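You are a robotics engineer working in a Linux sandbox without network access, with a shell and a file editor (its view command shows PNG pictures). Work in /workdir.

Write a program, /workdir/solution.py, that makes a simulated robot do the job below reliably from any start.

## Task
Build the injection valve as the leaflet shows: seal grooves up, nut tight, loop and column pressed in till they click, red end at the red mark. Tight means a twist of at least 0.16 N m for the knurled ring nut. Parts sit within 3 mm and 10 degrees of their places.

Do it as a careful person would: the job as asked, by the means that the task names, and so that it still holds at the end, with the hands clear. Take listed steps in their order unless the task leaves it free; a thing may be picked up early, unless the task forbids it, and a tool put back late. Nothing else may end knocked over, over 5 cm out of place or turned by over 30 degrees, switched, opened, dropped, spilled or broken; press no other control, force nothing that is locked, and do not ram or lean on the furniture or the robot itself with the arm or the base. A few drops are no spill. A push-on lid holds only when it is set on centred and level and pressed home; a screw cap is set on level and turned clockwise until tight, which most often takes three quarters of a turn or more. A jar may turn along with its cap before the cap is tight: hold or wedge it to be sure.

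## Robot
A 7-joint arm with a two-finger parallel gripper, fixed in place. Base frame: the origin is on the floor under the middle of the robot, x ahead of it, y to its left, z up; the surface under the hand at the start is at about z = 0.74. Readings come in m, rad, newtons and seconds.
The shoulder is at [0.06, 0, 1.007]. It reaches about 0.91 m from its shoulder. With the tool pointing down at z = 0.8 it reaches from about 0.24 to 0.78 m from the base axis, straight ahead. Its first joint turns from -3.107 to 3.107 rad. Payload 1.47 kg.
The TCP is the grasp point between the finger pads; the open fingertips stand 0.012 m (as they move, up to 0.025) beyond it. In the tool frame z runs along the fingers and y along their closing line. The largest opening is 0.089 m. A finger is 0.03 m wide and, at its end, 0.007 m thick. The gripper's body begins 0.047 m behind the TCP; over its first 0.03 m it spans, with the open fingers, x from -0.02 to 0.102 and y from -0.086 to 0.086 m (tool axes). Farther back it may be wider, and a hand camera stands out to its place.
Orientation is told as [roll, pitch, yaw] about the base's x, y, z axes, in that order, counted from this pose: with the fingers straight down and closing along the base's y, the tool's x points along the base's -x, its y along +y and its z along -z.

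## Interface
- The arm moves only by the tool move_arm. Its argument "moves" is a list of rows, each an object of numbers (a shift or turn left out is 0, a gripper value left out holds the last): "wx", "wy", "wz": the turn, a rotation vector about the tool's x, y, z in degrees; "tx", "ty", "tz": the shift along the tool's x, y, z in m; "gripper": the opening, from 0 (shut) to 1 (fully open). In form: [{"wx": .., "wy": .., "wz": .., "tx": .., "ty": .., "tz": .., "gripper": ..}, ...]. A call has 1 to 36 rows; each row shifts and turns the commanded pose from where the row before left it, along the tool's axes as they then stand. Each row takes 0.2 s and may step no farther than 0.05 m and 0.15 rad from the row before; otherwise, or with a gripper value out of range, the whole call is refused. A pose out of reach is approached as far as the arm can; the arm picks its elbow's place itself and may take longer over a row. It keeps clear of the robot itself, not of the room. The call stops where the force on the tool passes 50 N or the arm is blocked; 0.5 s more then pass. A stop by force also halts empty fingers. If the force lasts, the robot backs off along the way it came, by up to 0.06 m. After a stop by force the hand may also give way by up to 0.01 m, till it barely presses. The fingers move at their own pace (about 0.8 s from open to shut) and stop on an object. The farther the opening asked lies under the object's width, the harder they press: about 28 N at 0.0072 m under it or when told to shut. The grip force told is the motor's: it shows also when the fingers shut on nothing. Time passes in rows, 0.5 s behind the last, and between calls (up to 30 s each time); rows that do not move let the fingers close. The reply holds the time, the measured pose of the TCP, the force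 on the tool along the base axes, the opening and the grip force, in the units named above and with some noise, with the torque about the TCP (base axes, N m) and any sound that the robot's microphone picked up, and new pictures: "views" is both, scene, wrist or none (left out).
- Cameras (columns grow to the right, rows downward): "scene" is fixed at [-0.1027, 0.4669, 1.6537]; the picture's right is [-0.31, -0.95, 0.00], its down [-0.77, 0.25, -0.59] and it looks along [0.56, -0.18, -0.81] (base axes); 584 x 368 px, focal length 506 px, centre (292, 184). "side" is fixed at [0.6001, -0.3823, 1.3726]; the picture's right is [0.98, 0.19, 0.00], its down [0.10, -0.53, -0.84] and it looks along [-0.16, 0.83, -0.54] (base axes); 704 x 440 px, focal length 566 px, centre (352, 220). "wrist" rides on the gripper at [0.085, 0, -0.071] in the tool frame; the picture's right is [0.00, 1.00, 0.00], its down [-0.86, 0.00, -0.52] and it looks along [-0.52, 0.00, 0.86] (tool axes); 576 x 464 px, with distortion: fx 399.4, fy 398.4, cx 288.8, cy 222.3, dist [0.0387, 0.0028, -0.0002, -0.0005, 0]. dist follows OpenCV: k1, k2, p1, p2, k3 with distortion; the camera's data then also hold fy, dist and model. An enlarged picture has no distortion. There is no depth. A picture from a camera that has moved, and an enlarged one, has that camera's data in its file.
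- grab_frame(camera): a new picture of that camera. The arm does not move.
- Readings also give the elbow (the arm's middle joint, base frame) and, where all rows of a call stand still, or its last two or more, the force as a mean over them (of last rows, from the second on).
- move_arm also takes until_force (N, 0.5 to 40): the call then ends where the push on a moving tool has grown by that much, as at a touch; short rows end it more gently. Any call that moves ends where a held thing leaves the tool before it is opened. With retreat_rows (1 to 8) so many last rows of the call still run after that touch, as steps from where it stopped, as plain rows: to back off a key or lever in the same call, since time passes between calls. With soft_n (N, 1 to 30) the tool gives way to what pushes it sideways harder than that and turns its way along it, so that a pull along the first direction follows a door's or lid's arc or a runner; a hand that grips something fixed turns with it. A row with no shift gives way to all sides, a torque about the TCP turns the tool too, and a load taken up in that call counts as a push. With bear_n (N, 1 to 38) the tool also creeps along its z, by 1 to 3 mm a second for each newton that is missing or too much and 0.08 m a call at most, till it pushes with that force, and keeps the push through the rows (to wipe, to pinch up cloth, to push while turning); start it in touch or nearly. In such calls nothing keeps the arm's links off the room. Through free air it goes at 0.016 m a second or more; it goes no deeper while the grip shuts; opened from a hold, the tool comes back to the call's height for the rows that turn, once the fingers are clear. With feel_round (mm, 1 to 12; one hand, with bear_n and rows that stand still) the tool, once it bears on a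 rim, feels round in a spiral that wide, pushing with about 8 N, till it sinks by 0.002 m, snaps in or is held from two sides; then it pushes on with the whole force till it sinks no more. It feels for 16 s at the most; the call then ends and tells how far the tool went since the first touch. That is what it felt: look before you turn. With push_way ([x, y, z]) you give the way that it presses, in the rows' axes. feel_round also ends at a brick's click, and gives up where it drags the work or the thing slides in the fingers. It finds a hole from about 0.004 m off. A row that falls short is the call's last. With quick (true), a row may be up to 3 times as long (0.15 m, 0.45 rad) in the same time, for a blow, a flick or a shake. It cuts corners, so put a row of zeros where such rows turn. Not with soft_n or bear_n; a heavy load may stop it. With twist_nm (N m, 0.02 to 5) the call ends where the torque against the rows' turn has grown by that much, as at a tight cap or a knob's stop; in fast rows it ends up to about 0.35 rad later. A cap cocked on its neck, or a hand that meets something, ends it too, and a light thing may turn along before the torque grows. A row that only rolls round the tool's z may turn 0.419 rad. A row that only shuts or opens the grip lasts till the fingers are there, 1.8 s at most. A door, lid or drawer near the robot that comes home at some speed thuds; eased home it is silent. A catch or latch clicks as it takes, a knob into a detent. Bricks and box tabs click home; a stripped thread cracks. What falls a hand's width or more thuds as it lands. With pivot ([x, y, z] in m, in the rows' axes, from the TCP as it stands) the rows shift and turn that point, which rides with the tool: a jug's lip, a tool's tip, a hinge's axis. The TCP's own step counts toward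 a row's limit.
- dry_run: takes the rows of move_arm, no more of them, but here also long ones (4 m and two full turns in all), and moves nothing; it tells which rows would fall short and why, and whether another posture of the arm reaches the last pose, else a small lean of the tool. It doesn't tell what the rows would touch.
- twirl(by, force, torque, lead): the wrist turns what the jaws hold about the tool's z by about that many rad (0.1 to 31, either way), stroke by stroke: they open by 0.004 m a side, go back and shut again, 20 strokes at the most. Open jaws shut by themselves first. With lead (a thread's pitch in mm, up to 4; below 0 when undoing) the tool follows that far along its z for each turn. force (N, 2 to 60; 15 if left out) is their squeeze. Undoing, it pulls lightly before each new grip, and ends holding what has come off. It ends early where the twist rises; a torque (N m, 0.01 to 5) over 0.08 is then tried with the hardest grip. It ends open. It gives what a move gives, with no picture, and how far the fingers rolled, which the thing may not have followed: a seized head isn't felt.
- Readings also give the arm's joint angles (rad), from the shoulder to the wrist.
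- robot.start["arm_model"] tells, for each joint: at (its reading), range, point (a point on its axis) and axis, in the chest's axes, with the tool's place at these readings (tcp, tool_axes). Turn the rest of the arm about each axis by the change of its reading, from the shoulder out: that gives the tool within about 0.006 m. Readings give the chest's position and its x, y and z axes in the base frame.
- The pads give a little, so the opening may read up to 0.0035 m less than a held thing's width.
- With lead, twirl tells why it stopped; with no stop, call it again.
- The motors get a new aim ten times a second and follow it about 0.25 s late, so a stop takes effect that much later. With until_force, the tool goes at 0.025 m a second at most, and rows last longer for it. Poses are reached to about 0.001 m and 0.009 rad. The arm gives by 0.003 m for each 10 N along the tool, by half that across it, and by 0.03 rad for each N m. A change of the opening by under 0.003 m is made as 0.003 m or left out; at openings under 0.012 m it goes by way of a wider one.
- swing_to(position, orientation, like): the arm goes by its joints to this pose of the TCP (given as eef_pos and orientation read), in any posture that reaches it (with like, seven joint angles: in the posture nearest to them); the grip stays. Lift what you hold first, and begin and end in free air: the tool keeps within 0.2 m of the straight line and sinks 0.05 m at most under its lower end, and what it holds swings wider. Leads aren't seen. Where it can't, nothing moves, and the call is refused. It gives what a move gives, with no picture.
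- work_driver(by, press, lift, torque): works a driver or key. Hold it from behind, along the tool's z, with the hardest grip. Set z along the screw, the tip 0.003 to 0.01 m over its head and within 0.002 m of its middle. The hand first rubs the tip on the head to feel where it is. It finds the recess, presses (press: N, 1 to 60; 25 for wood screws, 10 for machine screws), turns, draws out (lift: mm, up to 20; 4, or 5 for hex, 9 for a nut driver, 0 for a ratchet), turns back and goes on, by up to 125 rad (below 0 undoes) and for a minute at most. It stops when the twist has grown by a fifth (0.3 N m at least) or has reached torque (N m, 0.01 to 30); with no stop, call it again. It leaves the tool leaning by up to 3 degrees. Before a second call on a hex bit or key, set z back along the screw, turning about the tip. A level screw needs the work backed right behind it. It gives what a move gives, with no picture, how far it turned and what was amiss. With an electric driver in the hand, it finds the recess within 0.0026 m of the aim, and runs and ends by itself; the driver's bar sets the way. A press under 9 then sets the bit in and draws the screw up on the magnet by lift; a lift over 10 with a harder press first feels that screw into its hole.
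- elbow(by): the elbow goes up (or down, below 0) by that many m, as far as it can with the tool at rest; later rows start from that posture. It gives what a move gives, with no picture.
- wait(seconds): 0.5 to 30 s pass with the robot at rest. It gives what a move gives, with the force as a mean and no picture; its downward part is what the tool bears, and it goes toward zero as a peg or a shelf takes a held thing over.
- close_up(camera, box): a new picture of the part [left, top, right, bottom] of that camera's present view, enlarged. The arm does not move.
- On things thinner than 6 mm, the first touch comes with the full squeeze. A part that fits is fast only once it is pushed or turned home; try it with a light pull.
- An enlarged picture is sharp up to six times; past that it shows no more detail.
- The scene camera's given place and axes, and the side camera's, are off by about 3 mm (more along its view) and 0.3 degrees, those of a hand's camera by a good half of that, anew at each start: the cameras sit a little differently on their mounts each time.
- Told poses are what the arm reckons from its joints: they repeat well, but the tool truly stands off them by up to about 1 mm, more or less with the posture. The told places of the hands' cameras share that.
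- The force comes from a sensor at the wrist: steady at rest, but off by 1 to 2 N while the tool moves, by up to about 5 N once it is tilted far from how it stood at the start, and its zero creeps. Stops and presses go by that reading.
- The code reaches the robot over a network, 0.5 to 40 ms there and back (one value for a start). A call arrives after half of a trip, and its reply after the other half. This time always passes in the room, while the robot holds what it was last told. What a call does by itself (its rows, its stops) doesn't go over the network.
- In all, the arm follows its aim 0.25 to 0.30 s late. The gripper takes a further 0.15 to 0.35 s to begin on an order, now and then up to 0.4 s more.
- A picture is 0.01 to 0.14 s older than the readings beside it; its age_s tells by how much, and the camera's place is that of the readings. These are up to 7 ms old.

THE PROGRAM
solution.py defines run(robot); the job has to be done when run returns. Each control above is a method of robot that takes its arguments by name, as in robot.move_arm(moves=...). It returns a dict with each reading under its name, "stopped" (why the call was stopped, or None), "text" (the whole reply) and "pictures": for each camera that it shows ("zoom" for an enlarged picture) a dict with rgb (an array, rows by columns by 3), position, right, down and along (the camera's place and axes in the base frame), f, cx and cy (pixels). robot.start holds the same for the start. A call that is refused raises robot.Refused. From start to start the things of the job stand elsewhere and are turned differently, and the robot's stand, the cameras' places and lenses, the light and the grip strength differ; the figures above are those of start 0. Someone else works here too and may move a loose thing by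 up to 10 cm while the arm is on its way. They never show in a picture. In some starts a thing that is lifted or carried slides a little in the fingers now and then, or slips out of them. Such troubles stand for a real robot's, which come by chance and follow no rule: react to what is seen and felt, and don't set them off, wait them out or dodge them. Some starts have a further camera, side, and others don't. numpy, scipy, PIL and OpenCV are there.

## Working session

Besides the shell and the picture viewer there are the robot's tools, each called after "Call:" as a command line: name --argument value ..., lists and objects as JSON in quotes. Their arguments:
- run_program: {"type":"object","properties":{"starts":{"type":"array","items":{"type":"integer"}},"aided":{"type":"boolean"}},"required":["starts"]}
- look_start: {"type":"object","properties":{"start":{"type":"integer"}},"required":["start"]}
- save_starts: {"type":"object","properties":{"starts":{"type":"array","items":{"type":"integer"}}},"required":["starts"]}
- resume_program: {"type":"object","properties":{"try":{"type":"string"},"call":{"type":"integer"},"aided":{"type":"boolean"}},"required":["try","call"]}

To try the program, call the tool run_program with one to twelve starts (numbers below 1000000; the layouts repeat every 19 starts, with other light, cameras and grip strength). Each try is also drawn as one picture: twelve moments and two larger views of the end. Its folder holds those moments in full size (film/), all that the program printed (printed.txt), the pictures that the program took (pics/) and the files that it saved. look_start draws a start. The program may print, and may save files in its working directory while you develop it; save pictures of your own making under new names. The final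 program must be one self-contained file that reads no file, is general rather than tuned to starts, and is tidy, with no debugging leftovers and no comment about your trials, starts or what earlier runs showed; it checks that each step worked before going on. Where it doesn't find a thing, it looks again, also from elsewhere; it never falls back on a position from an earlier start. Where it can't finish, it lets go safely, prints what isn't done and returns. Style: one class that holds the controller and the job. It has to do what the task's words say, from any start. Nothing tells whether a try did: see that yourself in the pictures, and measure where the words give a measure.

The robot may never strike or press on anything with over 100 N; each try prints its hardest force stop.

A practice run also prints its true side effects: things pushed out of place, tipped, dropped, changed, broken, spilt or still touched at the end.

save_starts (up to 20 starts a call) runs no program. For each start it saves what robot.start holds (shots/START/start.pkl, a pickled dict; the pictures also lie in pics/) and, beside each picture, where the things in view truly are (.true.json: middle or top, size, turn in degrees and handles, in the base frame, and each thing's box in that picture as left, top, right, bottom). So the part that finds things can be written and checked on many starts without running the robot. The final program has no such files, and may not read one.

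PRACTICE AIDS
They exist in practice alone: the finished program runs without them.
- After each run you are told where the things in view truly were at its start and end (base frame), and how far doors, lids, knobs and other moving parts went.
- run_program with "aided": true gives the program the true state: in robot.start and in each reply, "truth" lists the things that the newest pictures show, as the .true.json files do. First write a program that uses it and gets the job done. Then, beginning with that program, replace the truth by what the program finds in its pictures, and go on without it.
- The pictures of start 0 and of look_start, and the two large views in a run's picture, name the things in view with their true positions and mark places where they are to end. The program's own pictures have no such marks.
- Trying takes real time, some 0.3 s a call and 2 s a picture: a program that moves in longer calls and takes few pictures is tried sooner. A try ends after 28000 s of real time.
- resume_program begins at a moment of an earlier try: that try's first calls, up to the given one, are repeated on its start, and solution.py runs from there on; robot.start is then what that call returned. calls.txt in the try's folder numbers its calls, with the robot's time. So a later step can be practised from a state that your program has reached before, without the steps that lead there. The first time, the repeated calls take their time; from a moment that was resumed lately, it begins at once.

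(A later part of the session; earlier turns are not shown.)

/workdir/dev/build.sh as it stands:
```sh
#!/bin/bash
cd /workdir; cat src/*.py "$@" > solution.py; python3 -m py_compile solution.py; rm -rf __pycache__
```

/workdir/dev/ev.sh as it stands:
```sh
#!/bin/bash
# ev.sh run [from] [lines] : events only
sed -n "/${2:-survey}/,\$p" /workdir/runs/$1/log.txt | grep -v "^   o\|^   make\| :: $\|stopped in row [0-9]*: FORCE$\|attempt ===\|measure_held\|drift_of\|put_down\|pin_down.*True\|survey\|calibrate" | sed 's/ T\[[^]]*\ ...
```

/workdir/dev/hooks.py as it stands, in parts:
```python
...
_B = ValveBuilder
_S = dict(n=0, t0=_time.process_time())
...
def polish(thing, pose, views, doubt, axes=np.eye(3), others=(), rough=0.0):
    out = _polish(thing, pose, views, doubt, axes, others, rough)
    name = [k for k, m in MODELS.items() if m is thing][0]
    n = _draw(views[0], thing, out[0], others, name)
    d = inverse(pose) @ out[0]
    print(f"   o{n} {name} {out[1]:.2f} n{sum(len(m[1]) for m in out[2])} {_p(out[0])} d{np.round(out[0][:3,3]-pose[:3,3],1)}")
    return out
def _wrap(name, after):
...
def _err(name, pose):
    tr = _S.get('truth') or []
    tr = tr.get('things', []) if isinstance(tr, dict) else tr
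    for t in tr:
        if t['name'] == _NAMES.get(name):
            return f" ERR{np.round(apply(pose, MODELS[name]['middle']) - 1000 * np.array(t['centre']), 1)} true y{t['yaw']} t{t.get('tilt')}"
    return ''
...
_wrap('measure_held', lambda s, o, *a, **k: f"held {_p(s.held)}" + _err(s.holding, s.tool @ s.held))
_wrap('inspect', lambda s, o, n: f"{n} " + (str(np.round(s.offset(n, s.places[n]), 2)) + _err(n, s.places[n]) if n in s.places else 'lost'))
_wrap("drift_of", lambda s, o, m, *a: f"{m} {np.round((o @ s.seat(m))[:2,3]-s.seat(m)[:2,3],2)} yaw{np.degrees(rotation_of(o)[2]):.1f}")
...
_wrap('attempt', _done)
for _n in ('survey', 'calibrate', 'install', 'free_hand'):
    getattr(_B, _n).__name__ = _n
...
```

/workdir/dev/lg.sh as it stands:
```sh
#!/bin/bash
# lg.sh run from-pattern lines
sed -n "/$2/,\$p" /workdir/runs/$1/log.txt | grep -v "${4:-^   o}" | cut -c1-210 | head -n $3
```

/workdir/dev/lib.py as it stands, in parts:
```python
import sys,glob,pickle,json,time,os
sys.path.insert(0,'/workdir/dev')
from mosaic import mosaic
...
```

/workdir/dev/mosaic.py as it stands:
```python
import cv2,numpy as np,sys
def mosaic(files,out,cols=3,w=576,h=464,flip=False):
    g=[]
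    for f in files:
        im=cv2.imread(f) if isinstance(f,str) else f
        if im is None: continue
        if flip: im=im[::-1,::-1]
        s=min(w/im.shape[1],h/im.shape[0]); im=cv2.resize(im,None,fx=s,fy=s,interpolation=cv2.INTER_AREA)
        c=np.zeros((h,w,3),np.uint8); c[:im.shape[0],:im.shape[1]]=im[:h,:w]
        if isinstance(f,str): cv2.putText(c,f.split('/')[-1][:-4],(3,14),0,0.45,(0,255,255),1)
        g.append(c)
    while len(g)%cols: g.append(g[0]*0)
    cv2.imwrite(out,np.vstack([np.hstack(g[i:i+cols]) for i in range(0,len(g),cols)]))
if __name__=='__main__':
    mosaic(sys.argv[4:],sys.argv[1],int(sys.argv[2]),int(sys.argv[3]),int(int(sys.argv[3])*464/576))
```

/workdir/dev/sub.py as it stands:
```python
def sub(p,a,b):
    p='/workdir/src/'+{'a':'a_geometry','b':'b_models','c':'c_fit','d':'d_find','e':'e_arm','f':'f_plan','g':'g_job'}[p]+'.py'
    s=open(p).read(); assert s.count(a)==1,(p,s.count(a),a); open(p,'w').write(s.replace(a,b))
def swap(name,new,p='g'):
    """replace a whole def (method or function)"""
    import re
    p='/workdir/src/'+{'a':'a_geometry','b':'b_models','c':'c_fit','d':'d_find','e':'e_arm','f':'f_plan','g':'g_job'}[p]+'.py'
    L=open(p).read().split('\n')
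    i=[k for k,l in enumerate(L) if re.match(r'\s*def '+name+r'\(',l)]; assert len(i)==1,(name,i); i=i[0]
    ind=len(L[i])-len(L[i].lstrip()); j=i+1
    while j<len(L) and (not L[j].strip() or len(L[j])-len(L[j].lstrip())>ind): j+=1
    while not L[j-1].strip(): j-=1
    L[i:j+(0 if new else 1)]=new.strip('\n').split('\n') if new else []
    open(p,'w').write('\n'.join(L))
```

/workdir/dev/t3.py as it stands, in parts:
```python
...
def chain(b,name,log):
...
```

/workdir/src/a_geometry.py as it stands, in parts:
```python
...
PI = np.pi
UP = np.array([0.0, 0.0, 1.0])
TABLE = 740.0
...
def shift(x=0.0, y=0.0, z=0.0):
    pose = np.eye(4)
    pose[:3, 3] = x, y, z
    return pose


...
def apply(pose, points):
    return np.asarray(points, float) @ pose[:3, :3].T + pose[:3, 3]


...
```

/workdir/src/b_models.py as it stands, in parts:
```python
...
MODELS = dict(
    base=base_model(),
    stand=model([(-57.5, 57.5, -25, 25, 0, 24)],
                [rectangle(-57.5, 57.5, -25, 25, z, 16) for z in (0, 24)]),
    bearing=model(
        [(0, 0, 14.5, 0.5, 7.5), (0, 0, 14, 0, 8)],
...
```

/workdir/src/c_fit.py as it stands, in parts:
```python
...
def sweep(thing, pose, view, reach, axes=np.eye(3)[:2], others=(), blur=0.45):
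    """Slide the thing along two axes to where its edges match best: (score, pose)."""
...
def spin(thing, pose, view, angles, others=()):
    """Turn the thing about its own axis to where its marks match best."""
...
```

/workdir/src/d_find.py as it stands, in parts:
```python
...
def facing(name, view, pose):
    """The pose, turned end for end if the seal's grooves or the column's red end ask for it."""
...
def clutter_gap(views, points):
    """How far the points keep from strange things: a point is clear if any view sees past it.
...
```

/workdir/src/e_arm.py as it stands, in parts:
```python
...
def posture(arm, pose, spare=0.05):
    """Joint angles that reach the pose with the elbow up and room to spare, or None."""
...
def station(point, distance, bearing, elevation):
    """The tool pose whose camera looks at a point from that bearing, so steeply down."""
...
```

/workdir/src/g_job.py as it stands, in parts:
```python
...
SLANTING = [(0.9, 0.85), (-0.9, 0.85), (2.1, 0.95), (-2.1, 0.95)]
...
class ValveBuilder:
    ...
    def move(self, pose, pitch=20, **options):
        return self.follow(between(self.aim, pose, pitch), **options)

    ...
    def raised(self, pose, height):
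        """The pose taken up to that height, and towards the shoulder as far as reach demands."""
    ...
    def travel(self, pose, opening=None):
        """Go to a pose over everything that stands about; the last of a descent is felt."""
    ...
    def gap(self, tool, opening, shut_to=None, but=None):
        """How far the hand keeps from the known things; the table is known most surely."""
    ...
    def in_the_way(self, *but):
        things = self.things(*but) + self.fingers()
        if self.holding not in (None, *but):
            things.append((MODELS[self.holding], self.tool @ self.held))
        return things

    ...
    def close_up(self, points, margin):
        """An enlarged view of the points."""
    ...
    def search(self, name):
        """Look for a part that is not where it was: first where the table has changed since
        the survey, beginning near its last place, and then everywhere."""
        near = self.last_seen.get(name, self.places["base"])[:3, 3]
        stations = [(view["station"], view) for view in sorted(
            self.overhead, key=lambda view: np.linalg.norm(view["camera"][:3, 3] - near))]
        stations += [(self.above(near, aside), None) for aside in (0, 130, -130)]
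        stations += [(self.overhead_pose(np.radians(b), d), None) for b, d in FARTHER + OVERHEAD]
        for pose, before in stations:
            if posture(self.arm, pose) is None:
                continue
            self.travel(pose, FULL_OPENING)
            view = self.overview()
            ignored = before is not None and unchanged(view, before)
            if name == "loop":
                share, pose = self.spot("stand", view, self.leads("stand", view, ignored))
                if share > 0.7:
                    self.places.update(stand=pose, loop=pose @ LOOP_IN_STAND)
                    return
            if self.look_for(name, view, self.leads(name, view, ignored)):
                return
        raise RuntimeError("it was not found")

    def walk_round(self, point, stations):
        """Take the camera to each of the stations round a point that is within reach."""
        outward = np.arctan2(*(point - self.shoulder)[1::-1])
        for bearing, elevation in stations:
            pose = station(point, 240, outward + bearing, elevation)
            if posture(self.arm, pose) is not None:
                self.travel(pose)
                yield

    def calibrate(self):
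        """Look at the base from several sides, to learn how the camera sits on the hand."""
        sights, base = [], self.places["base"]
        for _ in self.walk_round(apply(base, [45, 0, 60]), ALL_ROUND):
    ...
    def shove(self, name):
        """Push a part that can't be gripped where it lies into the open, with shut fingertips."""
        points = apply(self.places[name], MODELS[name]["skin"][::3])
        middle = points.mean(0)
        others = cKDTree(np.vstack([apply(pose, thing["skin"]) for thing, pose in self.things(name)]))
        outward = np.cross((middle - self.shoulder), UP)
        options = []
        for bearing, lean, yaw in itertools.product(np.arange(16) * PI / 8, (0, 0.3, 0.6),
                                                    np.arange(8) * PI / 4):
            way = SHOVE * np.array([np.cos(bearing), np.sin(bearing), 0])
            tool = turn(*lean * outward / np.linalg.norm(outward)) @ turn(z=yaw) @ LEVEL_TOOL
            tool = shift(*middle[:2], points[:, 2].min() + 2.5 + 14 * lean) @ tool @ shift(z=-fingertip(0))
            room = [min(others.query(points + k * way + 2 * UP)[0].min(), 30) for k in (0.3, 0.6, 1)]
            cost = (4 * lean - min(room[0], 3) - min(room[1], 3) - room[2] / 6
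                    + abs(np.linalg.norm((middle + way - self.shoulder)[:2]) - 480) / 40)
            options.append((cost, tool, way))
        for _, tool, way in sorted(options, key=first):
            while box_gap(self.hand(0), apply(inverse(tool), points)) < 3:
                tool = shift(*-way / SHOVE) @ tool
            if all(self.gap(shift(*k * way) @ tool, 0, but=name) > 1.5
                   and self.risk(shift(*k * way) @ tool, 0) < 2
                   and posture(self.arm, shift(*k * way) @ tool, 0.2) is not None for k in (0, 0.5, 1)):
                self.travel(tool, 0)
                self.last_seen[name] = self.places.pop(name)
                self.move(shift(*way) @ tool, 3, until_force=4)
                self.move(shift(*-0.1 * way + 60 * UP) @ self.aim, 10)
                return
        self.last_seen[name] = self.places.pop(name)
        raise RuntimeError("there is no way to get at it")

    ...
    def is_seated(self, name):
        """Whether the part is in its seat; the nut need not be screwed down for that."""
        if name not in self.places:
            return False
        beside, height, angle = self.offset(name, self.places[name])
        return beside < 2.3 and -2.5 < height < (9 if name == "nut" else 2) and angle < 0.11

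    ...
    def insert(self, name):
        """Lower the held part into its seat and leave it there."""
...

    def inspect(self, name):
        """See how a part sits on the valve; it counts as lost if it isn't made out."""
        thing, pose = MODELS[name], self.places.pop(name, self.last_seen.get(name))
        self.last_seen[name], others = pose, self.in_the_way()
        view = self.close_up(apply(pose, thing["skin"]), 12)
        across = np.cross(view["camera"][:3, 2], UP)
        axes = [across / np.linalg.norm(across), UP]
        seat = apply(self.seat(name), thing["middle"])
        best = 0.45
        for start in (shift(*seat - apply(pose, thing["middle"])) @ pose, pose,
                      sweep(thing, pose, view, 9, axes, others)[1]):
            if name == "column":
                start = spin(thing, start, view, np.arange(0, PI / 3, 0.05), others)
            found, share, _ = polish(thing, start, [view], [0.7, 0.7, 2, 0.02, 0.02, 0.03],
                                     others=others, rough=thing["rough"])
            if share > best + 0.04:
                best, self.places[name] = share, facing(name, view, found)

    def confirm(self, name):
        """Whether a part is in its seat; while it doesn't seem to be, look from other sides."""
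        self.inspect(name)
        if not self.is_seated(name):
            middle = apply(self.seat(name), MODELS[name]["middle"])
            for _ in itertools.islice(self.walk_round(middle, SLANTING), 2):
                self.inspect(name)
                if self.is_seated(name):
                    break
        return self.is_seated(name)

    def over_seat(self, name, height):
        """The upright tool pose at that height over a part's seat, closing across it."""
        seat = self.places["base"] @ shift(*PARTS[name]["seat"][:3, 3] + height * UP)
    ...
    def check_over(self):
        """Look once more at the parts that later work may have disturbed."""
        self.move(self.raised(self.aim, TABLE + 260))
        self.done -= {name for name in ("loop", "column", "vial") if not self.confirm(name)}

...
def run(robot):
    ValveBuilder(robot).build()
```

```bash
cd /workdir && cat > /tmp/e8.py <<'E'
import sys; sys.path.insert(0,'/workdir/dev')
from sub import *
swap('walk_round','''
    def walk_round(self, point, stations):
        """Take the camera to each of the stations round a point that has room and is in reach."""
        outward = np.arctan2(*(point - self.shoulder)[1::-1])
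        for bearing, elevation in stations:
            for distance in (240, 300):
                pose = station(point, distance, outward + bearing, elevation)
                if posture(self.arm, pose) is not None and self.gap(pose, self.width) > 12:
                    self.travel(pose)
                    yield
                    break
''')
swap('inspect','''
    def inspect(self, name):
        """See how a part sits on the valve; tells whether it was made out."""
        thing, pose, others = MODELS[name], self.places[name], self.in_the_way(name)
        view = self.close_up(apply(pose, thing["skin"]), 12)
        across = np.cross(view["camera"][:3, 2], UP)
        axes = [across / np.linalg.norm(across), UP]
        seat = apply(self.seat(name), thing["middle"])
        best = 0.0
        for start in (shift(*seat - apply(pose, thing["middle"])) @ pose, pose,
                      sweep(thing, pose, view, 9, axes, others)[1]):
            if name == "column":
                start = spin(thing, start, view, np.arange(0, PI / 3, 0.05), others)
            found, share, _ = polish(thing, start, [view], [0.7, 0.7, 2, 0.02, 0.02, 0.03],
                                     others=others, rough=thing["rough"])
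            if share > max(best, 0.45) + 0.04:
                best, self.places[name] = share, facing(name, view, found)
        return best > 0
''')
swap('confirm','''
    def confirm(self, name):
        """Whether a part is in its seat; while it doesn't seem to be, look from other sides.
        One that isn't made out counts as lost."""
        middle = apply(self.seat(name), MODELS[name]["middle"])
        for _ in itertools.chain([None], itertools.islice(self.walk_round(middle, SLANTING), 2)):
            seen = self.inspect(name)
            if seen and self.is_seated(name):
                return True
        if not seen:
            self.last_seen[name] = self.places.pop(name)
        return False
''')
sub('g','''        self.move(self.raised(self.aim, TABLE + 260))
        self.done -= ''','''        self.done -= ''')
sub('g','''        near = self.last_seen.get(name, self.places["base"])[:3, 3]
''','''        self.move(self.raised(self.aim, TABLE + 230))
        near = self.last_seen.get(name, self.places["base"])[:3, 3]
''')
sub('g','''            room = [min(others.query(points + k * way + 2 * UP)[0].min(), 30) for k in (0.3, 0.6, 1)]
''','''            room = [min(others.query(points + k * way + 2 * UP)[0].min(), 30,
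                        clutter_gap(self.overhead, points + k * way)) for k in (0.3, 0.6, 1)]
''')
E
python3 /tmp/e8.py && python3 - <<'E'
p='/workdir/dev/hooks.py'; s=open(p).read()
s=s.replace("+ _err(n, s.places[n]) if n in s.places else 'lost'))","+ _err(n, s.places[n]) if o else 'lost'))")
s=s.replace("for _n in ('survey', 'calibrate', 'install', 'free_hand'):","_wrap('pin_down', lambda s, o, n, p, v: f\"{n} {o[0]:.2f}\" + _err(n, o[1]))\nfor _n in ('survey', 'calibrate', 'install', 'free_hand'):")
open(p,'w').write(s)
open('/workdir/dev/p_drop2.py','w').write('''

# ======== dev: forced drops within the real build
_follow = _B.follow
_R = None
def _drop_follow(self, poses, opening=None, trust=0.4, **o):
    global _R
    if _R is None: _R = np.random.default_rng(int(abs(self.robot.start['eef_pos'][0] * 1e5)) + SEED)
    n = self.holding
    if n and trust == 0.7 and len(poses) > 3 and n not in _S.setdefault('dropped', set()):
        _S['dropped'].add(n)
        if _R.random() < CHANCE.get(n, CHANCE['other']):
            k = int(_R.integers(1, max(2, len(poses) * 0.7)))
            _follow(self, poses[:max(k - 2, 0)] or [self.aim], None, trust)
            print(f"[{self.reading['t']:.0f}] FORCED DROP {n} {k}/{len(poses)}")
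            _follow(self, poses[max(k - 2, 0):k + 2], self.held_width + 14, trust)
            self.last_seen[n], self.holding = self.tool @ self.held, None
            raise RuntimeError("FD")
    return _follow(self, poses, opening, trust, **o)
_B.follow = _drop_follow
SEED = 1
CHANCE = dict(other=0.4, loop=1, rotor=0.6)
''')
E
dev/build.sh dev/hooks.py
```

```text
(no output)
```

Call:
run_program --starts '[13,10,3]' --aided true

```text
start 13: the program ran to its end; ended at 472 s after 252 calls; force stops 0; side effects: none; picture: runs/027_start13/film.png
truly, at the start (base frame, m): thrust bearing middle [0.493, 0.594, 0.744], turned 138.0 degrees; rotor shaft middle [0.554, 0.52, 0.759], turned 163.0 degrees; rotor seal middle [0.291, 0.548, 0.744], turned -11.0 degrees; stator ring middle [0.37, 0.332, 0.753], turned -21.0 degrees; stator middle [0.483, 0.285, 0.751], turned 47.0 degrees; waste vial middle [0.596, 0.34, 0.764], turned -101.0 degrees; knurled ring nut middle [0.526, 0.216, 0.765], turned -147.0 degrees; sample loop middle [0.426, 0.57, 0.788], turned -33.0 degrees; trap column middle [0.548, 0.352, 0.747], turned 40.0 degrees; valve parts stand middle [0.405, 0.583, 0.752], turned -33.0 degrees
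truly, at the end (base frame, m): thrust bearing middle [0.393, 0.471, 0.817], turned 145.0 degrees; rotor shaft middle [0.392, 0.47, 0.818], turned 135.0 degrees; rotor seal middle [0.392, 0.47, 0.835], turned -45.0 degrees; stator ring middle [0.392, 0.47, 0.826], turned -45.0 degrees; stator middle [0.392, 0.47, 0.85], turned 135.0 degrees; waste vial middle [0.48, 0.417, 0.809], turned -85.0 degrees; knurled ring nut middle [0.393, 0.47, 0.827], turned -122.0 degrees; sample loop middle [0.392, 0.47, 0.885], turned -46.0 degrees; trap column middle [0.439, 0.387, 0.797], turned -45.0 degrees; valve parts stand middle [0.405, 0.583, 0.752], turned -33.0 degrees; valve leaflet middle [0.668, 0.681, 0.873], turned -58.0 degrees
install bearing: it slipped out of the fingers | The valve is built.

start 10: the program ran to its end; ended at 522 s after 288 calls; force stops 0; side effects: none; picture: runs/027_start10/film.png
truly, at the start (base frame, m): thrust bearing middle [0.603, -0.061, 0.744], turned -65.0 degrees; rotor shaft middle [0.738, 0.115, 0.759], turned -162.0 degrees; rotor seal middle [0.413, 0.239, 0.744], turned 150.0 degrees; stator ring middle [0.815, 0.321, 0.753], turned -18.0 degrees; stator middle [0.683, -0.153, 0.751], turned -88.0 degrees; waste vial middle [0.686, 0.161, 0.764], turned 25.0 degrees; knurled ring nut middle [0.48, -0.143, 0.765], turned 95.0 degrees; sample loop middle [0.638, 0.243, 0.788], turned -111.0 degrees; trap column middle [0.485, -0.02, 0.747], turned 112.0 degrees; blue stopcock middle [0.544, -0.26, 0.775], turned -90.0 degrees; red stopcock middle [0.544, -0.304, 0.775], turned -90.0 degrees; yellow stopcock middle [0.544, -0.216, 0.775], turned -90.0 degrees; yellow sorbent cartridge middle [0.593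, -0.26, 0.777], turned -90.0 degrees; red sorbent cartridge middle [0.593, -0.304, 0.777], turned -90.0 degrees; blue sorbent cartridge middle [0.593, -0.216, 0.777], turned -90.0 degrees; red fraction tube middle [0.637, -0.26, 0.789], turned -90.0 degrees
truly, at the end (base frame, m): thrust bearing middle [0.561, 0.155, 0.817], turned -35.0 degrees; rotor shaft middle [0.56, 0.155, 0.818], turned -90.0 degrees; rotor seal middle [0.561, 0.155, 0.835], turned 90.0 degrees; stator ring middle [0.56, 0.155, 0.826], turned 90.0 degrees; stator middle [0.56, 0.155, 0.85], turned -90.0 degrees; waste vial middle [0.584, 0.055, 0.809], turned 11.0 degrees; knurled ring nut middle [0.56, 0.155, 0.827], turned 1.0 degrees; sample loop middle [0.56, 0.155, 0.885], turned -90.0 degrees; trap column middle [0.534, 0.063, 0.797], turned -90.0 degrees; valve parts stand middle [0.647, 0.266, 0.752], turned -111.0 degrees; valve leaflet middle [0.913, 0.056, 0.873], turned -92.0 degrees
install ring: it slipped out of the fingers | install column: it slipped out of the fingers | install column: it slipped out of the fingers | The valve is built.

start 3: the program ran to its end; ended at 436 s after 230 calls; force stops 0; side effects: none; picture: runs/027_start3/film.png
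truly, at the start (base frame, m): thrust bearing middle [0.643, 0.132, 0.744], turned 65.0 degrees; rotor shaft middle [0.712, 0.099, 0.759], turned 25.0 degrees; rotor seal middle [0.457, 0.271, 0.744], turned -125.0 degrees; stator ring middle [0.742, 0.298, 0.753], turned 89.0 degrees; stator middle [0.425, 0.164, 0.751], turned 19.0 degrees; waste vial middle [0.563, 0.012, 0.764], turned 9.0 degrees; knurled ring nut middle [0.462, 0.021, 0.765], turned 100.0 degrees; sample loop middle [0.674, 0.275, 0.788], turned -80.0 degrees; trap column middle [0.645, 0.022, 0.747], turned 169.0 degrees; valve parts stand middle [0.67, 0.3, 0.752], turned -80.0 degrees
truly, at the end (base frame, m): thrust bearing middle [0.56, 0.205, 0.817], turned 79.0 degrees; rotor shaft middle [0.56, 0.205, 0.818], turned 89.0 degrees; rotor seal middle [0.56, 0.205, 0.835], turned -91.0 degrees; stator ring middle [0.56, 0.205, 0.826], turned 90.0 degrees; stator middle [0.56, 0.205, 0.85], turned 89.0 degrees; waste vial middle [0.584, 0.105, 0.809], turned 9.0 degrees; knurled ring nut middle [0.56, 0.205, 0.827], turned 137.0 degrees; sample loop middle [0.56, 0.205, 0.885], turned -91.0 degrees; trap column middle [0.534, 0.113, 0.797], turned -90.0 degrees; valve parts stand middle [0.67, 0.3, 0.752], turned -80.0 degrees; valve leaflet middle [0.89, 0.166, 0.873], turned -91.0 degrees
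The valve is built.
```

```bash
cd /workdir && dev/ev.sh 027_start10 'choose_grip column' 30; dev/build.sh dev/hooks.py dev/p_drop2.py
```

```text
[376] grip column direct tilt -8>-8
install column: it slipped out of the fingers
[403] pin_down column 0.79 ERR[ 0.3 0. -0.1] true y-168.0 t180
[403 cpu3] search column [ 439.3 -131. 746.9] y-78.0 t90.0 up-0.0 ERR[ 0.3 0. -0.1] true y-168.0 t180
[403] grip column direct tilt 0>0
install column: it slipped out of the fingers
[429] pin_down column 0.82 ERR[ 1. -0.4 0.1] true y89.0 t120
[429] search column [535. -23.4 747.1] y179.3 t89.8 up-0.0 ERR[ 1. -0.4 0.1] true y89.0 t120
[429] grip column direct tilt -8>-8
[472] inspect column [ 0.92 -0.14 0.01] ERR[ 0.9 -2.1 -0.5] true y-90.0 t105
[483] F[-3.1 -1.7 24.1] w0.0 tool [534.4 63. 825.6] y-89.9 t1.1 :: heard: snap
[487] inspect column [0.12 0.17 0. ] ERR[ 0.7 0.2 -0.1] true y-90.0 t105
[487] press_home {'column', 'loop'} F[-0.9 -0.3 0.2] w44.9 tool [535.6 64.3 867. ] y-89.9 t0.1
[487] grip vial direct tilt -0>0
[518] inspect vial [ 0.56 -0.85 0. ] ERR[ 1.1 0.4 -0.9] true y11.0 t0
[518] inspect loop lost
[521] inspect loop [ 0.25 -0.38 0.01] ERR[ 0.8 0.1 -1. ] true y-90.0 t0
[521] inspect column [0.29 0.56 0. ] ERR[ 1. -0.1 0.2] true y-90.0 t105
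[521] inspect vial [0.57 0.34 0. ] ERR[ 1.3 -0.1 0.3] true y11.0 t0
The valve is built.
```

Call:
run_program --starts '[0,5,7,11,14]' --aided true

```text
start 0: the program ran to its end; ended at 1125 s after 566 calls; force stops 0; side effects: none; picture: runs/028_start0/film.png
truly, at the start (base frame, m): thrust bearing middle [0.411, 0.308, 0.744], turned 45.0 degrees; rotor shaft middle [0.521, 0.471, 0.759], turned -120.0 degrees; rotor seal middle [0.303, 0.606, 0.744], turned 69.0 degrees; stator ring middle [0.353, 0.367, 0.753], turned 87.0 degrees; stator middle [0.299, 0.425, 0.751], turned -48.0 degrees; waste vial middle [0.616, 0.475, 0.764], turned -150.0 degrees; knurled ring nut middle [0.501, 0.158, 0.765], turned -86.0 degrees; sample loop middle [0.472, 0.606, 0.788], turned -22.0 degrees; trap column middle [0.638, 0.266, 0.747], turned 54.0 degrees; yellow stopcock middle [0.644, 0.197, 0.775], turned -45.0 degrees; blue stopcock middle [0.675, 0.166, 0.775], turned -45.0 degrees; blue sorbent cartridge middle [0.678, 0.231, 0.777], turned -45.0 degrees
truly, at the end (base frame, m): thrust bearing middle [0.393, 0.47, 0.817], turned 64.0 degrees; rotor shaft middle [0.393, 0.47, 0.818], turned -47.0 degrees; rotor seal middle [0.393, 0.47, 0.835], turned -46.0 degrees; stator ring middle [0.392, 0.47, 0.826], turned 135.0 degrees; stator middle [0.392, 0.47, 0.85], turned -46.0 degrees; waste vial middle [0.644, 0.478, 0.764], turned -90.0 degrees; knurled ring nut middle [0.393, 0.47, 0.827], turned -55.0 degrees; sample loop middle [0.392, 0.47, 0.885], turned -44.0 degrees; trap column middle [0.638, 0.266, 0.747], turned 54.0 degrees; blue sorbent cartridge middle [0.678, 0.231, 0.777], turned -45.0 degrees; yellow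 stopcock middle [0.644, 0.197, 0.775], turned -45.0 degrees; blue fraction tube middle [0.71, 0.262, 0.789], turned -46.0 degrees; yellow sorbent cartridge middle [0.709, 0.2, 0.777], turned -45.0 degrees; red fraction tube middle [0.74, 0.231, 0.789], turned -45.0 degrees; blue stopcock middle [0.675, 0.166, 0.775], turned -45.0 degrees; vacuum gauge middle [0.772, 0.262, 0.788], turned -45.0 degrees
install bearing: FD | install rotor: it slipped out of the fingers | install rotor: it slipped out of the fingers | install seal: FD | install loop: FD | install loop: it slipped out of the fingers | install loop: it slipped out of the fingers | install loop: the fingers missed it | install loop: it doesn't go in | install column: the fingers missed it | install column: the fingers missed it | install column: the fingers missed it | install column: the fingers missed it | install column: the fingers missed it | install column: a pose is out of reach | install column: a pose is out of reach | Not fitted: trap column, waste vial

start 5: the program ran to its end; ended at 829 s after 481 calls; force stops 0; side effects: none; picture: runs/028_start5/film.png
truly, at the start (base frame, m): thrust bearing middle [0.571, 0.24, 0.744], turned 80.0 degrees; rotor shaft middle [0.523, 0.517, 0.759], turned 149.0 degrees; rotor seal middle [0.18, 0.376, 0.744], turned -40.0 degrees; stator ring middle [0.3, 0.437, 0.753], turned 164.0 degrees; stator middle [0.655, 0.247, 0.751], turned -108.0 degrees; waste vial middle [0.627, 0.428, 0.764], turned -54.0 degrees; knurled ring nut middle [0.499, 0.13, 0.765], turned 133.0 degrees; sample loop middle [0.438, 0.569, 0.788], turned -63.0 degrees; trap column middle [0.57, 0.428, 0.747], turned 135.0 degrees
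truly, at the end (base frame, m): thrust bearing middle [0.428, 0.435, 0.817], turned 93.0 degrees; rotor shaft middle [0.428, 0.435, 0.818], turned 135.0 degrees; rotor seal middle [0.428, 0.435, 0.835], turned -45.0 degrees; stator ring middle [0.428, 0.435, 0.826], turned -45.0 degrees; stator middle [0.428, 0.435, 0.85], turned 134.0 degrees; waste vial middle [0.516, 0.381, 0.809], turned -46.0 degrees; knurled ring nut middle [0.428, 0.435, 0.827], turned 168.0 degrees; sample loop middle [0.428, 0.435, 0.885], turned 134.0 degrees; trap column middle [0.475, 0.351, 0.797], turned -45.0 degrees; valve parts stand middle [0.426, 0.591, 0.752], turned -63.0 degrees; valve leaflet middle [0.715, 0.559, 0.873], turned -52.0 degrees
install ring: FD | install nut: FD | install loop: FD | install loop: the fingers missed it | install column: FD | The valve is built.

start 7: the program ran to its end; ended at 437 s after 225 calls; force stops 0; side effects: none; picture: runs/028_start7/film.png
truly, at the start (base frame, m): thrust bearing middle [0.165, 0.41, 0.744], turned 1.0 degrees; rotor shaft middle [0.416, 0.573, 0.759], turned -28.0 degrees; rotor seal middle [0.228, 0.398, 0.744], turned 128.0 degrees; stator ring middle [0.468, 0.528, 0.753], turned 39.0 degrees; stator middle [0.286, 0.42, 0.751], turned 142.0 degrees; waste vial middle [0.547, 0.597, 0.764], turned -102.0 degrees; knurled ring nut middle [0.469, 0.336, 0.765], turned -60.0 degrees; sample loop middle [0.376, 0.653, 0.788], turned -24.0 degrees; trap column middle [0.535, 0.469, 0.747], turned 124.0 degrees; valve parts stand middle [0.353, 0.664, 0.752], turned -24.0 degrees
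truly, at the end (base frame, m): thrust bearing middle [0.357, 0.506, 0.817], turned -30.0 degrees; rotor shaft middle [0.358, 0.506, 0.818], turned -46.0 degrees; rotor seal middle [0.357, 0.506, 0.835], turned 134.0 degrees; stator ring middle [0.357, 0.506, 0.826], turned -45.0 degrees; stator middle [0.357, 0.505, 0.85], turned 135.0 degrees; waste vial middle [0.547, 0.597, 0.764], turned -102.0 degrees; knurled ring nut middle [0.357, 0.506, 0.827], turned -22.0 degrees; sample loop middle [0.354, 0.625, 0.756], turned -124.0 degrees; trap column middle [0.535, 0.469, 0.747], turned 124.0 degrees; valve parts stand middle [0.353, 0.664, 0.752], turned -24.0 degrees
install loop: FD | install loop: there is no way to get at it | install loop: there is no way to get at it | install loop: there is no way to get at it | install loop: there is no way to get at it | install loop: there is no way to get at it | install loop: there is no way to get at it | Not fitted: sample loop, trap column, waste vial

start 11: the program ran to its end; ended at 492 s after 301 calls; force stops 0; side effects: none; picture: runs/028_start11/film.png
truly, at the start (base frame, m): thrust bearing middle [0.451, 0.272, 0.744], turned 88.0 degrees; rotor shaft middle [0.725, 0.309, 0.759], turned 16.0 degrees; rotor seal middle [0.372, 0.049, 0.744], turned 25.0 degrees; stator ring middle [0.357, 0.179, 0.753], turned 11.0 degrees; stator middle [0.547, 0.055, 0.751], turned -45.0 degrees; waste vial middle [0.538, 0.388, 0.764], turned -63.0 degrees; knurled ring nut middle [0.74, 0.053, 0.765], turned 31.0 degrees; sample loop middle [0.386, 0.248, 0.788], turned -3.0 degrees; trap column middle [0.606, 0.292, 0.747], turned 82.0 degrees; valve parts stand middle [0.362, 0.25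, 0.752], turned -3.0 degrees
truly, at the end (base frame, m): thrust bearing middle [0.495, 0.16, 0.817], turned 116.0 degrees; rotor shaft middle [0.495, 0.161, 0.818], turned -1.0 degrees; rotor seal middle [0.495, 0.161, 0.835], turned -1.0 degrees; stator ring middle [0.495, 0.16, 0.826], turned 0.0 degrees; stator middle [0.495, 0.16, 0.85], turned 0.0 degrees; waste vial middle [0.538, 0.388, 0.764], turned -63.0 degrees; knurled ring nut middle [0.702, -0.092, 0.768], turned 5.0 degrees; sample loop middle [0.386, 0.248, 0.788], turned -3.0 degrees; trap column middle [0.606, 0.292, 0.747], turned 82.0 degrees
install bearing: FD | install rotor: FD | install seal: it slipped out of the fingers | install ring: FD | install ring: it slipped out of the fingers | install stator: FD | install nut: FD | install nut: a pose is out of reach | install nut: a pose is out of reach | install nut: a pose is out of reach | install nut: a pose is out of reach | install nut: a pose is out of reach | install nut: a pose is out of reach | Not fitted: ring nut, sample loop, trap column, waste vial

start 14: the program ran to its end; ended at 616 s after 343 calls; force stops 0; side effects: none; picture: runs/028_start14/film.png
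truly, at the start (base frame, m): thrust bearing middle [0.292, 0.649, 0.744], turned -21.0 degrees; rotor shaft middle [0.209, 0.425, 0.759], turned 49.0 degrees; rotor seal middle [0.209, 0.514, 0.744], turned 38.0 degrees; stator ring middle [0.267, 0.398, 0.753], turned 67.0 degrees; stator middle [0.458, 0.606, 0.751], turned 53.0 degrees; waste vial middle [0.592, 0.385, 0.764], turned 124.0 degrees; knurled ring nut middle [0.44, 0.254, 0.765], turned -97.0 degrees; sample loop middle [0.492, 0.679, 0.788], turned -68.0 degrees; trap column middle [0.519, 0.376, 0.747], turned -13.0 degrees
truly, at the end (base frame, m): thrust bearing middle [0.322, 0.541, 0.817], turned -22.0 degrees; rotor shaft middle [0.322, 0.54, 0.818], turned 134.0 degrees; rotor seal middle [0.322, 0.541, 0.835], turned -46.0 degrees; stator ring middle [0.322, 0.541, 0.826], turned 135.0 degrees; stator middle [0.322, 0.54, 0.85], turned 134.0 degrees; waste vial middle [0.41, 0.487, 0.809], turned 161.0 degrees; knurled ring nut middle [0.322, 0.541, 0.827], turned -47.0 degrees; sample loop middle [0.322, 0.54, 0.885], turned -46.0 degrees; trap column middle [0.369, 0.457, 0.797], turned -45.0 degrees; valve parts stand middle [0.483, 0.702, 0.752], turned -68.0 degrees
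install loop: FD | The valve is built.
```

```bash
cd /workdir && dev/ev.sh 028_start0 'FORCED DROP loop' 90 | grep -v "pin_down" | cut -c1-125
```

```text
[622] FORCED DROP loop 8/13
[623] F[ 0.4 0.2 -0.7] w48.0 part [-11.5 42.4 145.4] y6.9 t0.4 :: heard: thud
install loop: FD
[634 cpu3] search loop [315.7 489.9 744.6] y163.0 t89.9 up0.0 ERR[-0.3 -1.7 -0.4] true y163.0 t91
[634] grip loop DETOUR [469.9 232.9 745. ] y-83.3 t90.0 tilt -24>-24
install loop: it slipped out of the fingers
[672 cpu8] search loop [386.7 242.9 743.2] y108.7 t88.1 up0.0 ERR[-1.2 -1.3 -0.8] true y-72.0 t91
[672 cpu1] grip loop NONE
[692 cpu5] shove loop [401.3 250. 828. ] y-45.4 t17.2
[701] search loop [417.2 245.9 744.1] y102.5 t90.0 up-0.0 ERR[-0.8 -1.4 -0.9] true y-77.0 t91
[701 cpu1] grip loop NONE
[720 cpu4] shove loop [442.2 252.8 827. ] y-45.5 t17.3
[729] search loop [431.3 222. 744.5] y100.7 t89.2 up-0.0 ERR[-0.5 -1.3 -1. ] true y-79.0 t91
[729] grip loop DETOUR [469.9 232.9 745. ] y-37.5 t90.0 tilt -0>-1
install loop: it slipped out of the fingers
[762 cpu3] search loop [460.3 245. 743.2] y-18.7 t85.7 up0.1 ERR[-0.4 -1.1 0.6] true y161.0 t91
[762] grip loop direct tilt -40>46
install loop: the fingers missed it
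[793 cpu3] search loop [462.6 248.7 742.6] y-18.8 t86.4 up0.1 ERR[-0.4 -1.4 -0.5] true y161.0 t91
[793] grip loop direct tilt 40>-46
install loop: it doesn't go in
[920] search loop [469.2 232.6 743.5] y-82.8 t89.9 up-0.0 ERR[-1.3 -1.3 -1.5] true y97.0 t91
[920 cpu1] grip loop NONE
[938 cpu6] shove loop [396.9 221.5 828.9] y-47.4 t34.4
[947] search loop [479.8 233.8 745.1] y-81.9 t89.6 up0.0 ERR[-0.7 -1.6 0.3] true y98.0 t91
[947] grip loop direct tilt 48>-42
[977] inspect loop [0.68 0.72 0.01] ERR[ 1.6 -0.4 -0.8] true y-43.0 t0
[993] F[ 1. 1.6 20. ] w0.0 tool [392.4 468.5 939.2] y45.0 t1.1 :: heard: snap
[997] inspect loop [0.6 0.59 0.02] ERR[ 1.2 -1.1 0.1] true y-44.0 t0
[997] press_home {'loop'} F[ 0.7 -0.2 -0.2] w44.5 tool [394.6 469.2 979.2] y45.0 t0.3
[997 cpu2] grip column direct tilt -8>-9
install column: the fingers missed it
[1021] search column [637.3 264.7 746.7] y143.9 t89.8 up-0.0 ERR[-0.7 -1.3 -0.3] true y54.0 t0
[1021 cpu2] grip column direct tilt 0>-0
install column: the fingers missed it
[1048] search column [636.7 264.3 746.5] y143.9 t89.8 up-0.0 ERR[-1.3 -1.7 -0.5] true y54.0 t0
[1048 cpu2] grip column direct tilt -0>0
install column: the fingers missed it
[1070] search column [637. 264.1 745.6] y143.9 t89.8 up-0.0 ERR[-1. -1.9 -1.4] true y54.0 t0
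[1070 cpu2] grip column direct tilt 0>-0
install column: the fingers missed it
[1096] search column [637. 264.2 746.6] y143.9 t89.8 up-0.0 ERR[-1. -1.8 -0.4] true y54.0 t0
[1096 cpu2] grip column direct tilt -0>0
install column: the fingers missed it
[1118] search column [637. 264.5 747.1] y143.9 t89.8 up-0.0 ERR[-1. -1.5 0.1] true y54.0 t0
[1118 cpu3] grip column direct tilt -24>-24
install column: a pose is out of reach
[1118 cpu2] grip column direct tilt -24>-24
install column: a pose is out of reach
Not fitted: trap column, waste vial
```

```bash
cd /workdir && dev/ev.sh 028_start11 'FORCED DROP nut' 9; dev/ev.sh 028_start7 'FORCED DROP loop' 7;  dev/ev.sh 028_start5 'FORCED DROP loop' 24| grep -v pin_down
```

```text
[412] FORCED DROP nut 9/18
[413] F[-0.2 -0.2 -0.1] w69.2 part [133. -59.3 144.2] y103.9 t0.4 :: heard: thud
install nut: FD
[421] pin_down nut 0.70 ERR[-0.2 1.6 -0.1] true y5.0 t90
[421 cpu1] search nut [677.8 -92.3 761.1] y92.4 t74.2 up0.3 ERR[-0.2 1.6 -0.1] true y5.0 t90
[421 cpu1] grip nut direct tilt -8>66
[437] pin_down nut 0.54 ERR[4.6 2.3 4.7] true y5.0 t90
[437 cpu1] search nut [682.3 -91.7 777.9] y94.8 t77.9 up-0.2 ERR[4.6 2.3 4.7] true y5.0 t90
[437 cpu11] grip nut DETOUR [552.2 53.2 767.6] y-60.9 t90.0 tilt -8>4
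[334] FORCED DROP loop 6/12
[336] F[0.4 0.5 0. ] w48.0 part [-44.8 58.6 146.5] y10.4 t0.3 :: heard: thud
install loop: FD
[345] pin_down loop 0.67 ERR[-1.2 -1.4 0.6] true y-124.0 t84
[345 cpu3] search loop [381.5 613. 753.3] y57.2 t83.8 up0.1 ERR[-1.2 -1.4 0.6] true y-124.0 t84
[345] grip loop NONE
install loop: there is no way to get at it
[388] FORCED DROP loop 6/12
[390] F[0.4 0. 0.1] w47.9 part [-44. 50.8 147.2] y-8.9 t0.3 :: heard: thud
install loop: FD
[401 cpu3] search loop [416.3 615.3 757.6] y116.6 t0.0 up1.0 ERR[ 1.3 17.3 8.3] true y-49.0 t86
[401] grip loop direct tilt 8>8
[415 cpu3] search loop [436.7 575.5 779.7] y134.8 t83.8 up-0.1 ERR[ 1.4 0.3 -3.6] true y-49.0 t86
[415] grip loop DETOUR [270.4 440.9 756.7] y150.8 t90.0 tilt 0>-6
[452 cpu3] search loop [273.7 445.6 753.7] y-8.4 t86.0 up0.1 ERR[ 0.2 1.8 -0.1] true y43.0 t86
[452] grip loop DETOUR [270.4 440.9 756.7] y150.8 t90.0 tilt 5>4
[484 cpu1] search loop [270.2 442.2 753.7] y-31.3 t87.7 up0.0 ERR[ 0.3 1.7 -1.1] true y42.0 t86
[484] grip loop DETOUR [270.4 440.9 756.7] y23.9 t90.0 tilt 8>2
[527 cpu5] search loop [247.2 426.9 793.7] y-141.2 t27.5 up-0.9 ERR[-8.4 -4.1 10.4] true y43.0 t86
[527] grip loop DETOUR [270.4 440.9 756.7] y-21.9 t90.0 tilt 25>-40
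[532] grip loop DETOUR [270.4 440.9 756.7] y105.0 t90.0 tilt 25>-38
install loop: the fingers missed it
[550] search loop [283.2 428.3 744.6] y-40.2 t90.0 up0.0 ERR[ 1.4 0.8 -0.3] true y-40.0 t91
[550] grip loop DETOUR [270.4 440.9 745. ] y-2.6 t90.0 tilt 1>0
```

```bash
cd /workdir && dev/lg.sh 028_start0 '997 cpu2' 400 | grep -v "pin_down\|attempt\|search" | cut -c1-170 | head -24; echo; dev/lg.sh 028_start0 '634. choose_grip' 400 | grep -v "pin_down\|attempt\|search\|drift" | sed 's/ T\[[^]]*\]//' | cut -c1-150 | awk '/choose|measure|install|shove/ || NR<6' | head -32
```

```text
[997 cpu2] choose_grip column direct tilt -8>-9 open 25 held [-28.6   0.   26.1] y-89.9 t80.9
[1009]  F[-0.5 -0.2  1.5] T[-0.01, -0.09, 0.01] w24.6 tool [659.9 293.6 790.3] y54.0 t8.6 :: stopped in row 5: FORCE
install column: the fingers missed it
[1021 cpu2] choose_grip column direct tilt 0>-0 open 25 held [42.5  0.  21.4] y90.0 t89.8
[1035]  F[0.5 0.2 1.1] T[-0.07, 0.06, 0.01] w24.6 tool [662.5 299.5 789.7] y-126.0 t0.7 :: stopped in row 6: FORCE
install column: the fingers missed it
[1048 cpu2] choose_grip column direct tilt -0>0 open 25 held [-38.    0.   21.4] y-90.0 t89.8
[1059]  F[ 0.4 -0.2  0.8] T[0.01, 0.06, 0.01] w25.0 tool [661.9 296.4 789.7] y53.8 t0.6 :: stopped in row 6: FORCE
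install column: the fingers missed it
[1070 cpu2] choose_grip column direct tilt 0>-0 open 25 held [42.5 -0.  21.4] y90.0 t89.8
[1083]  F[ 0.1 -0.3  0.4] T[-0.01, 0.01, 0.0] w25.4 tool [663.  299.4 789.6] y-125.8 t0.7 :: stopped in row 6: FORCE
install column: the fingers missed it
[1096 cpu2] choose_grip column direct tilt -0>0 open 25 held [-38.    0.   21.4] y-90.0 t89.8
[1108]  F[ 0.5 -0.1  0.6] T[-0.04, 0.05, 0.01] w25.0 tool [661.8 297.5 789.5] y53.8 t1.1 :: stopped in row 6: FORCE
install column: the fingers missed it
[1118 cpu3] choose_grip column direct tilt -24>-24 open 25 held [40.  -0.   9.8] y-90.0 t66.2
install column: a pose is out of reach
[1118 cpu2] choose_grip column direct tilt -24>-24 open 25 held [40.  -0.   9.8] y-90.0 t66.2
install column: a pose is out of reach
Not fitted: trap column, waste vial

[634] choose_grip loop DETOUR [469.9 232.9 745. ] y-83.3 t90.0 tilt -24>-24 open 38 held [-25.3   0.   39.8] y-90.0 t65.9
[647]  F[ 0.7 -0.4 -0.3] w34.3 part [-69.4 -39.2  15.3] y-152.4 t89.1 :: 
install loop: it slipped out of the fingers
[672 cpu1] choose_grip loop NONE
[683]  F[ 0.  -0.6 -0.5] w0.0 tool [361.3 249.  839.5] y-45.5 t17.0 :: 
[692 cpu5] shove loop [401.3 250.  828. ] y-45.4 t17.2
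[701 cpu1] choose_grip loop NONE
[720 cpu4] shove loop [442.2 252.8 827. ] y-45.5 t17.3
[729] choose_grip loop DETOUR [469.9 232.9 745. ] y-37.5 t90.0 tilt -0>-1 open 43 held [42.5 -0.  21.9] y90.0 t89.2
install loop: it slipped out of the fingers
[762] choose_grip loop direct tilt -40>46 open 43 held [-16.9   0.   52.2] y-90.0 t45.7
install loop: the fingers missed it
[793] choose_grip loop direct tilt 40>-46 open 43 held [17.3  0.  51.8] y90.0 t46.4
[813] measure_held held [16.8  0.3 51.8] y86.4 t46.3 ERR[ 0.3 -0.8 -0.6] true y-48.0 t4
[814] measure_held held [17.5  0.1 51.1] y85.9 t46.4 ERR[ 0.1 -1.7  0.4] true y-53.0 t4
[834] measure_held held [17.8  0.3 50.7] y85.5 t46.7 ERR[ 0.3 -1.3  0.3] true y-54.0 t7
[853] measure_held held [18.3 -0.3 50.4] y87.0 t47.1 ERR[-0.2 -1.5 -0.2] true y-54.0 t7
[872] measure_held held [18.3 -0.1 50. ] y86.5 t47.2 ERR[ 0.3 -1.1 -0.4] true y-51.0 t9
install loop: it doesn't go in
[901] measure_held held [21.3 -0.2 45.6] y91.1 t58.6 ERR[ 0.5 -0.3 -1.1] true y97.0 t102
[905] measure_held held [21.8  0.1 45.2] y92.1 t59.3 ERR[-0.4 -0.8 -0.3] true y97.0 t91
[920 cpu1] choose_grip loop NONE
[938 cpu6] shove loop [396.9 221.5 828.9] y-47.4 t34.4
[947] choose_grip loop direct tilt 48>-42 open 43 held [14.7 -0.  54.2] y90.0 t41.6
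[969] measure_held held [14.5 -0.1 55.4] y90.9 t43.5 ERR[ 1.7  0.8 -0.7] true y-45.0 t2
[997 cpu2] choose_grip column direct tilt -8>-9 open 25 held [-28.6   0.   26.1] y-89.9 t80.9
install column: the fingers missed it
[1021 cpu2] choose_grip column direct tilt 0>-0 open 25 held [42.5  0.  21.4] y90.0 t89.8
install column: the fingers missed it
[1048 cpu2] choose_grip column direct tilt -0>0 open 25 held [-38.    0.   21.4] y-90.0 t89.8
install column: the fingers missed it
[1070 cpu2] choose_grip column direct tilt 0>-0 open 25 held [42.5 -0.  21.4] y90.0 t89.8
```

View /workdir/runs/028_start0/film.png

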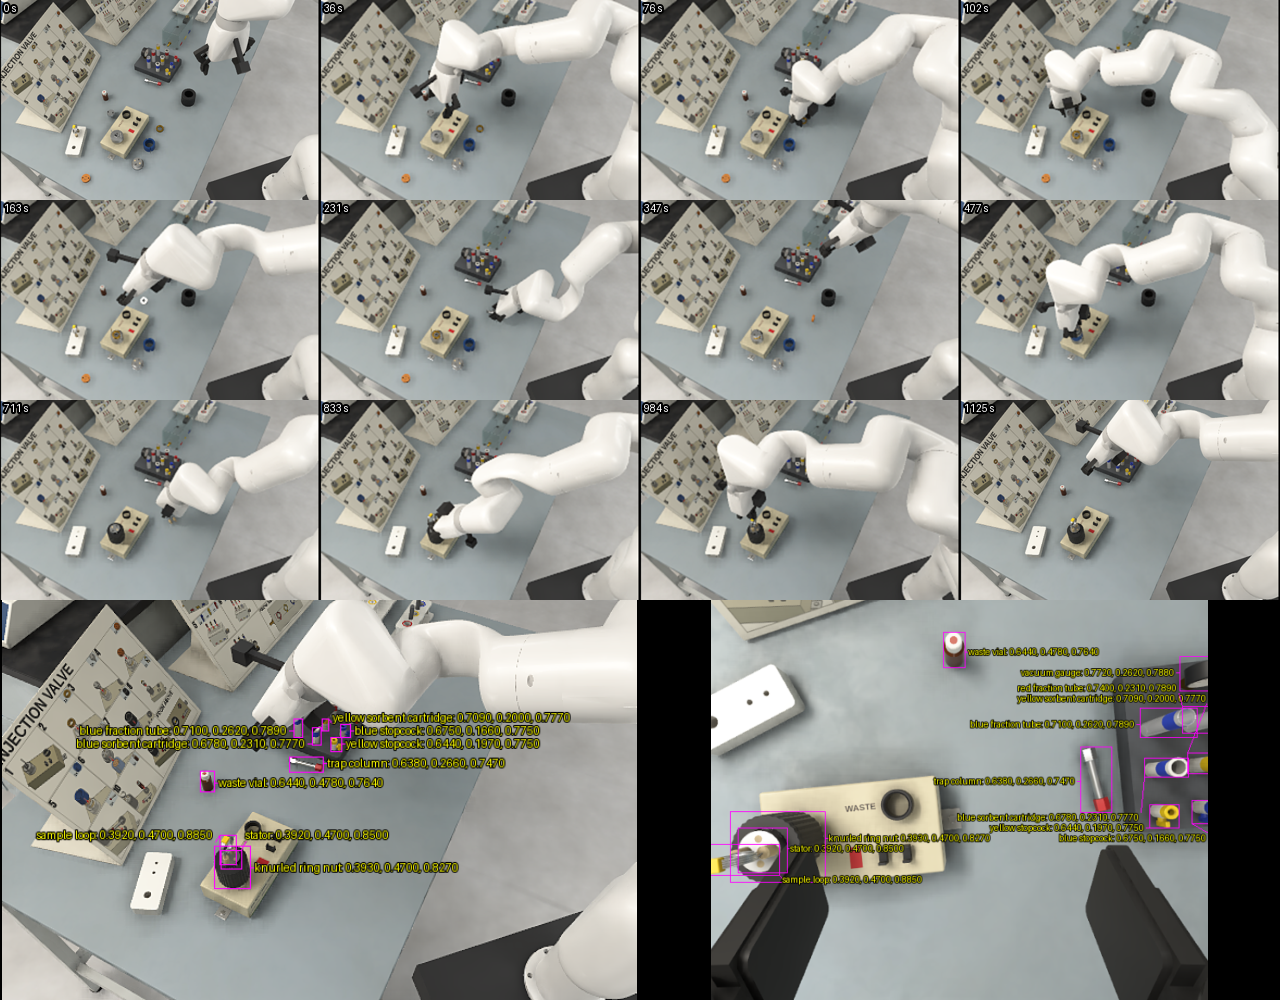

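```bash
cd /workdir/runs && a=$(ls 028_start7/o*_loop.jpg | tail -1); b=$(sed -n '/FORCED DROP nut/,$p' 028_start11/log.txt | grep "^   o" | awk '{print $1,$3,$4,$(NF-4),$(NF-3)}' | head -14); echo "$b"; python3 - <<'E'
import re,subprocess
L=open('/workdir/runs/028_start11/log.txt').read().split('FORCED DROP nut')[1]
n=[int(x) for x in re.findall(r'   o(\d+) nut[^\n]*\n\[\d+[^\n]*pin_down',L)][:2]
import glob
f=[glob.glob(f'/workdir/runs/028_start11/o{k:03d}_*')[0] for k in n]
f.append(sorted(glob.glob('/workdir/runs/028_start7/o*_loop.jpg'))[-1])
subprocess.run(['python3','/workdir/dev/mosaic.py','/workdir/m.png','3','450']+f)
E
dev=/workdir/dev; $dev/ev.sh 028_start11 '437 cpu11' 5
```

```text
o189 0.72 n156 t89.8 d[
o190 0.69 n140 t82.6 d[-0.7
o191 0.84 n169 y92.0 t71.2
o192 0.70 n286 y92.4 t74.2
o193 0.34 n84 y90.0 t74.8
o194 0.72 n158 y4.8 t89.8
o195 0.75 n77 t81.1 d[0.6
o196 0.84 n168 y94.7 t77.5
o197 0.54 n236 t77.9 d[
o198 0.39 n90 y93.9 t76.5
o199 0.72 n157 y4.8 t89.8
o200 0.75 n76 t77.7 d[
o201 0.83 n169 y94.5 t83.5
o202 0.58 n252 y94.5 t83.4
[437 cpu11] grip nut DETOUR [552.2 53.2 767.6] y-60.9 t90.0 tilt -8>4
[462] pin_down nut 0.58 ERR[0.7 1.9 3.4] true y5.0 t90
[462 cpu1] search nut [678. -92.2 774.3] y94.5 t83.4 up-0.1 ERR[0.7 1.9 3.4] true y5.0 t90
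[462 cpu5] grip nut DETOUR [552.2 53.2 749.5] y-152.4 t20.1 tilt -25>61
install nut: a pose is out of reach
```

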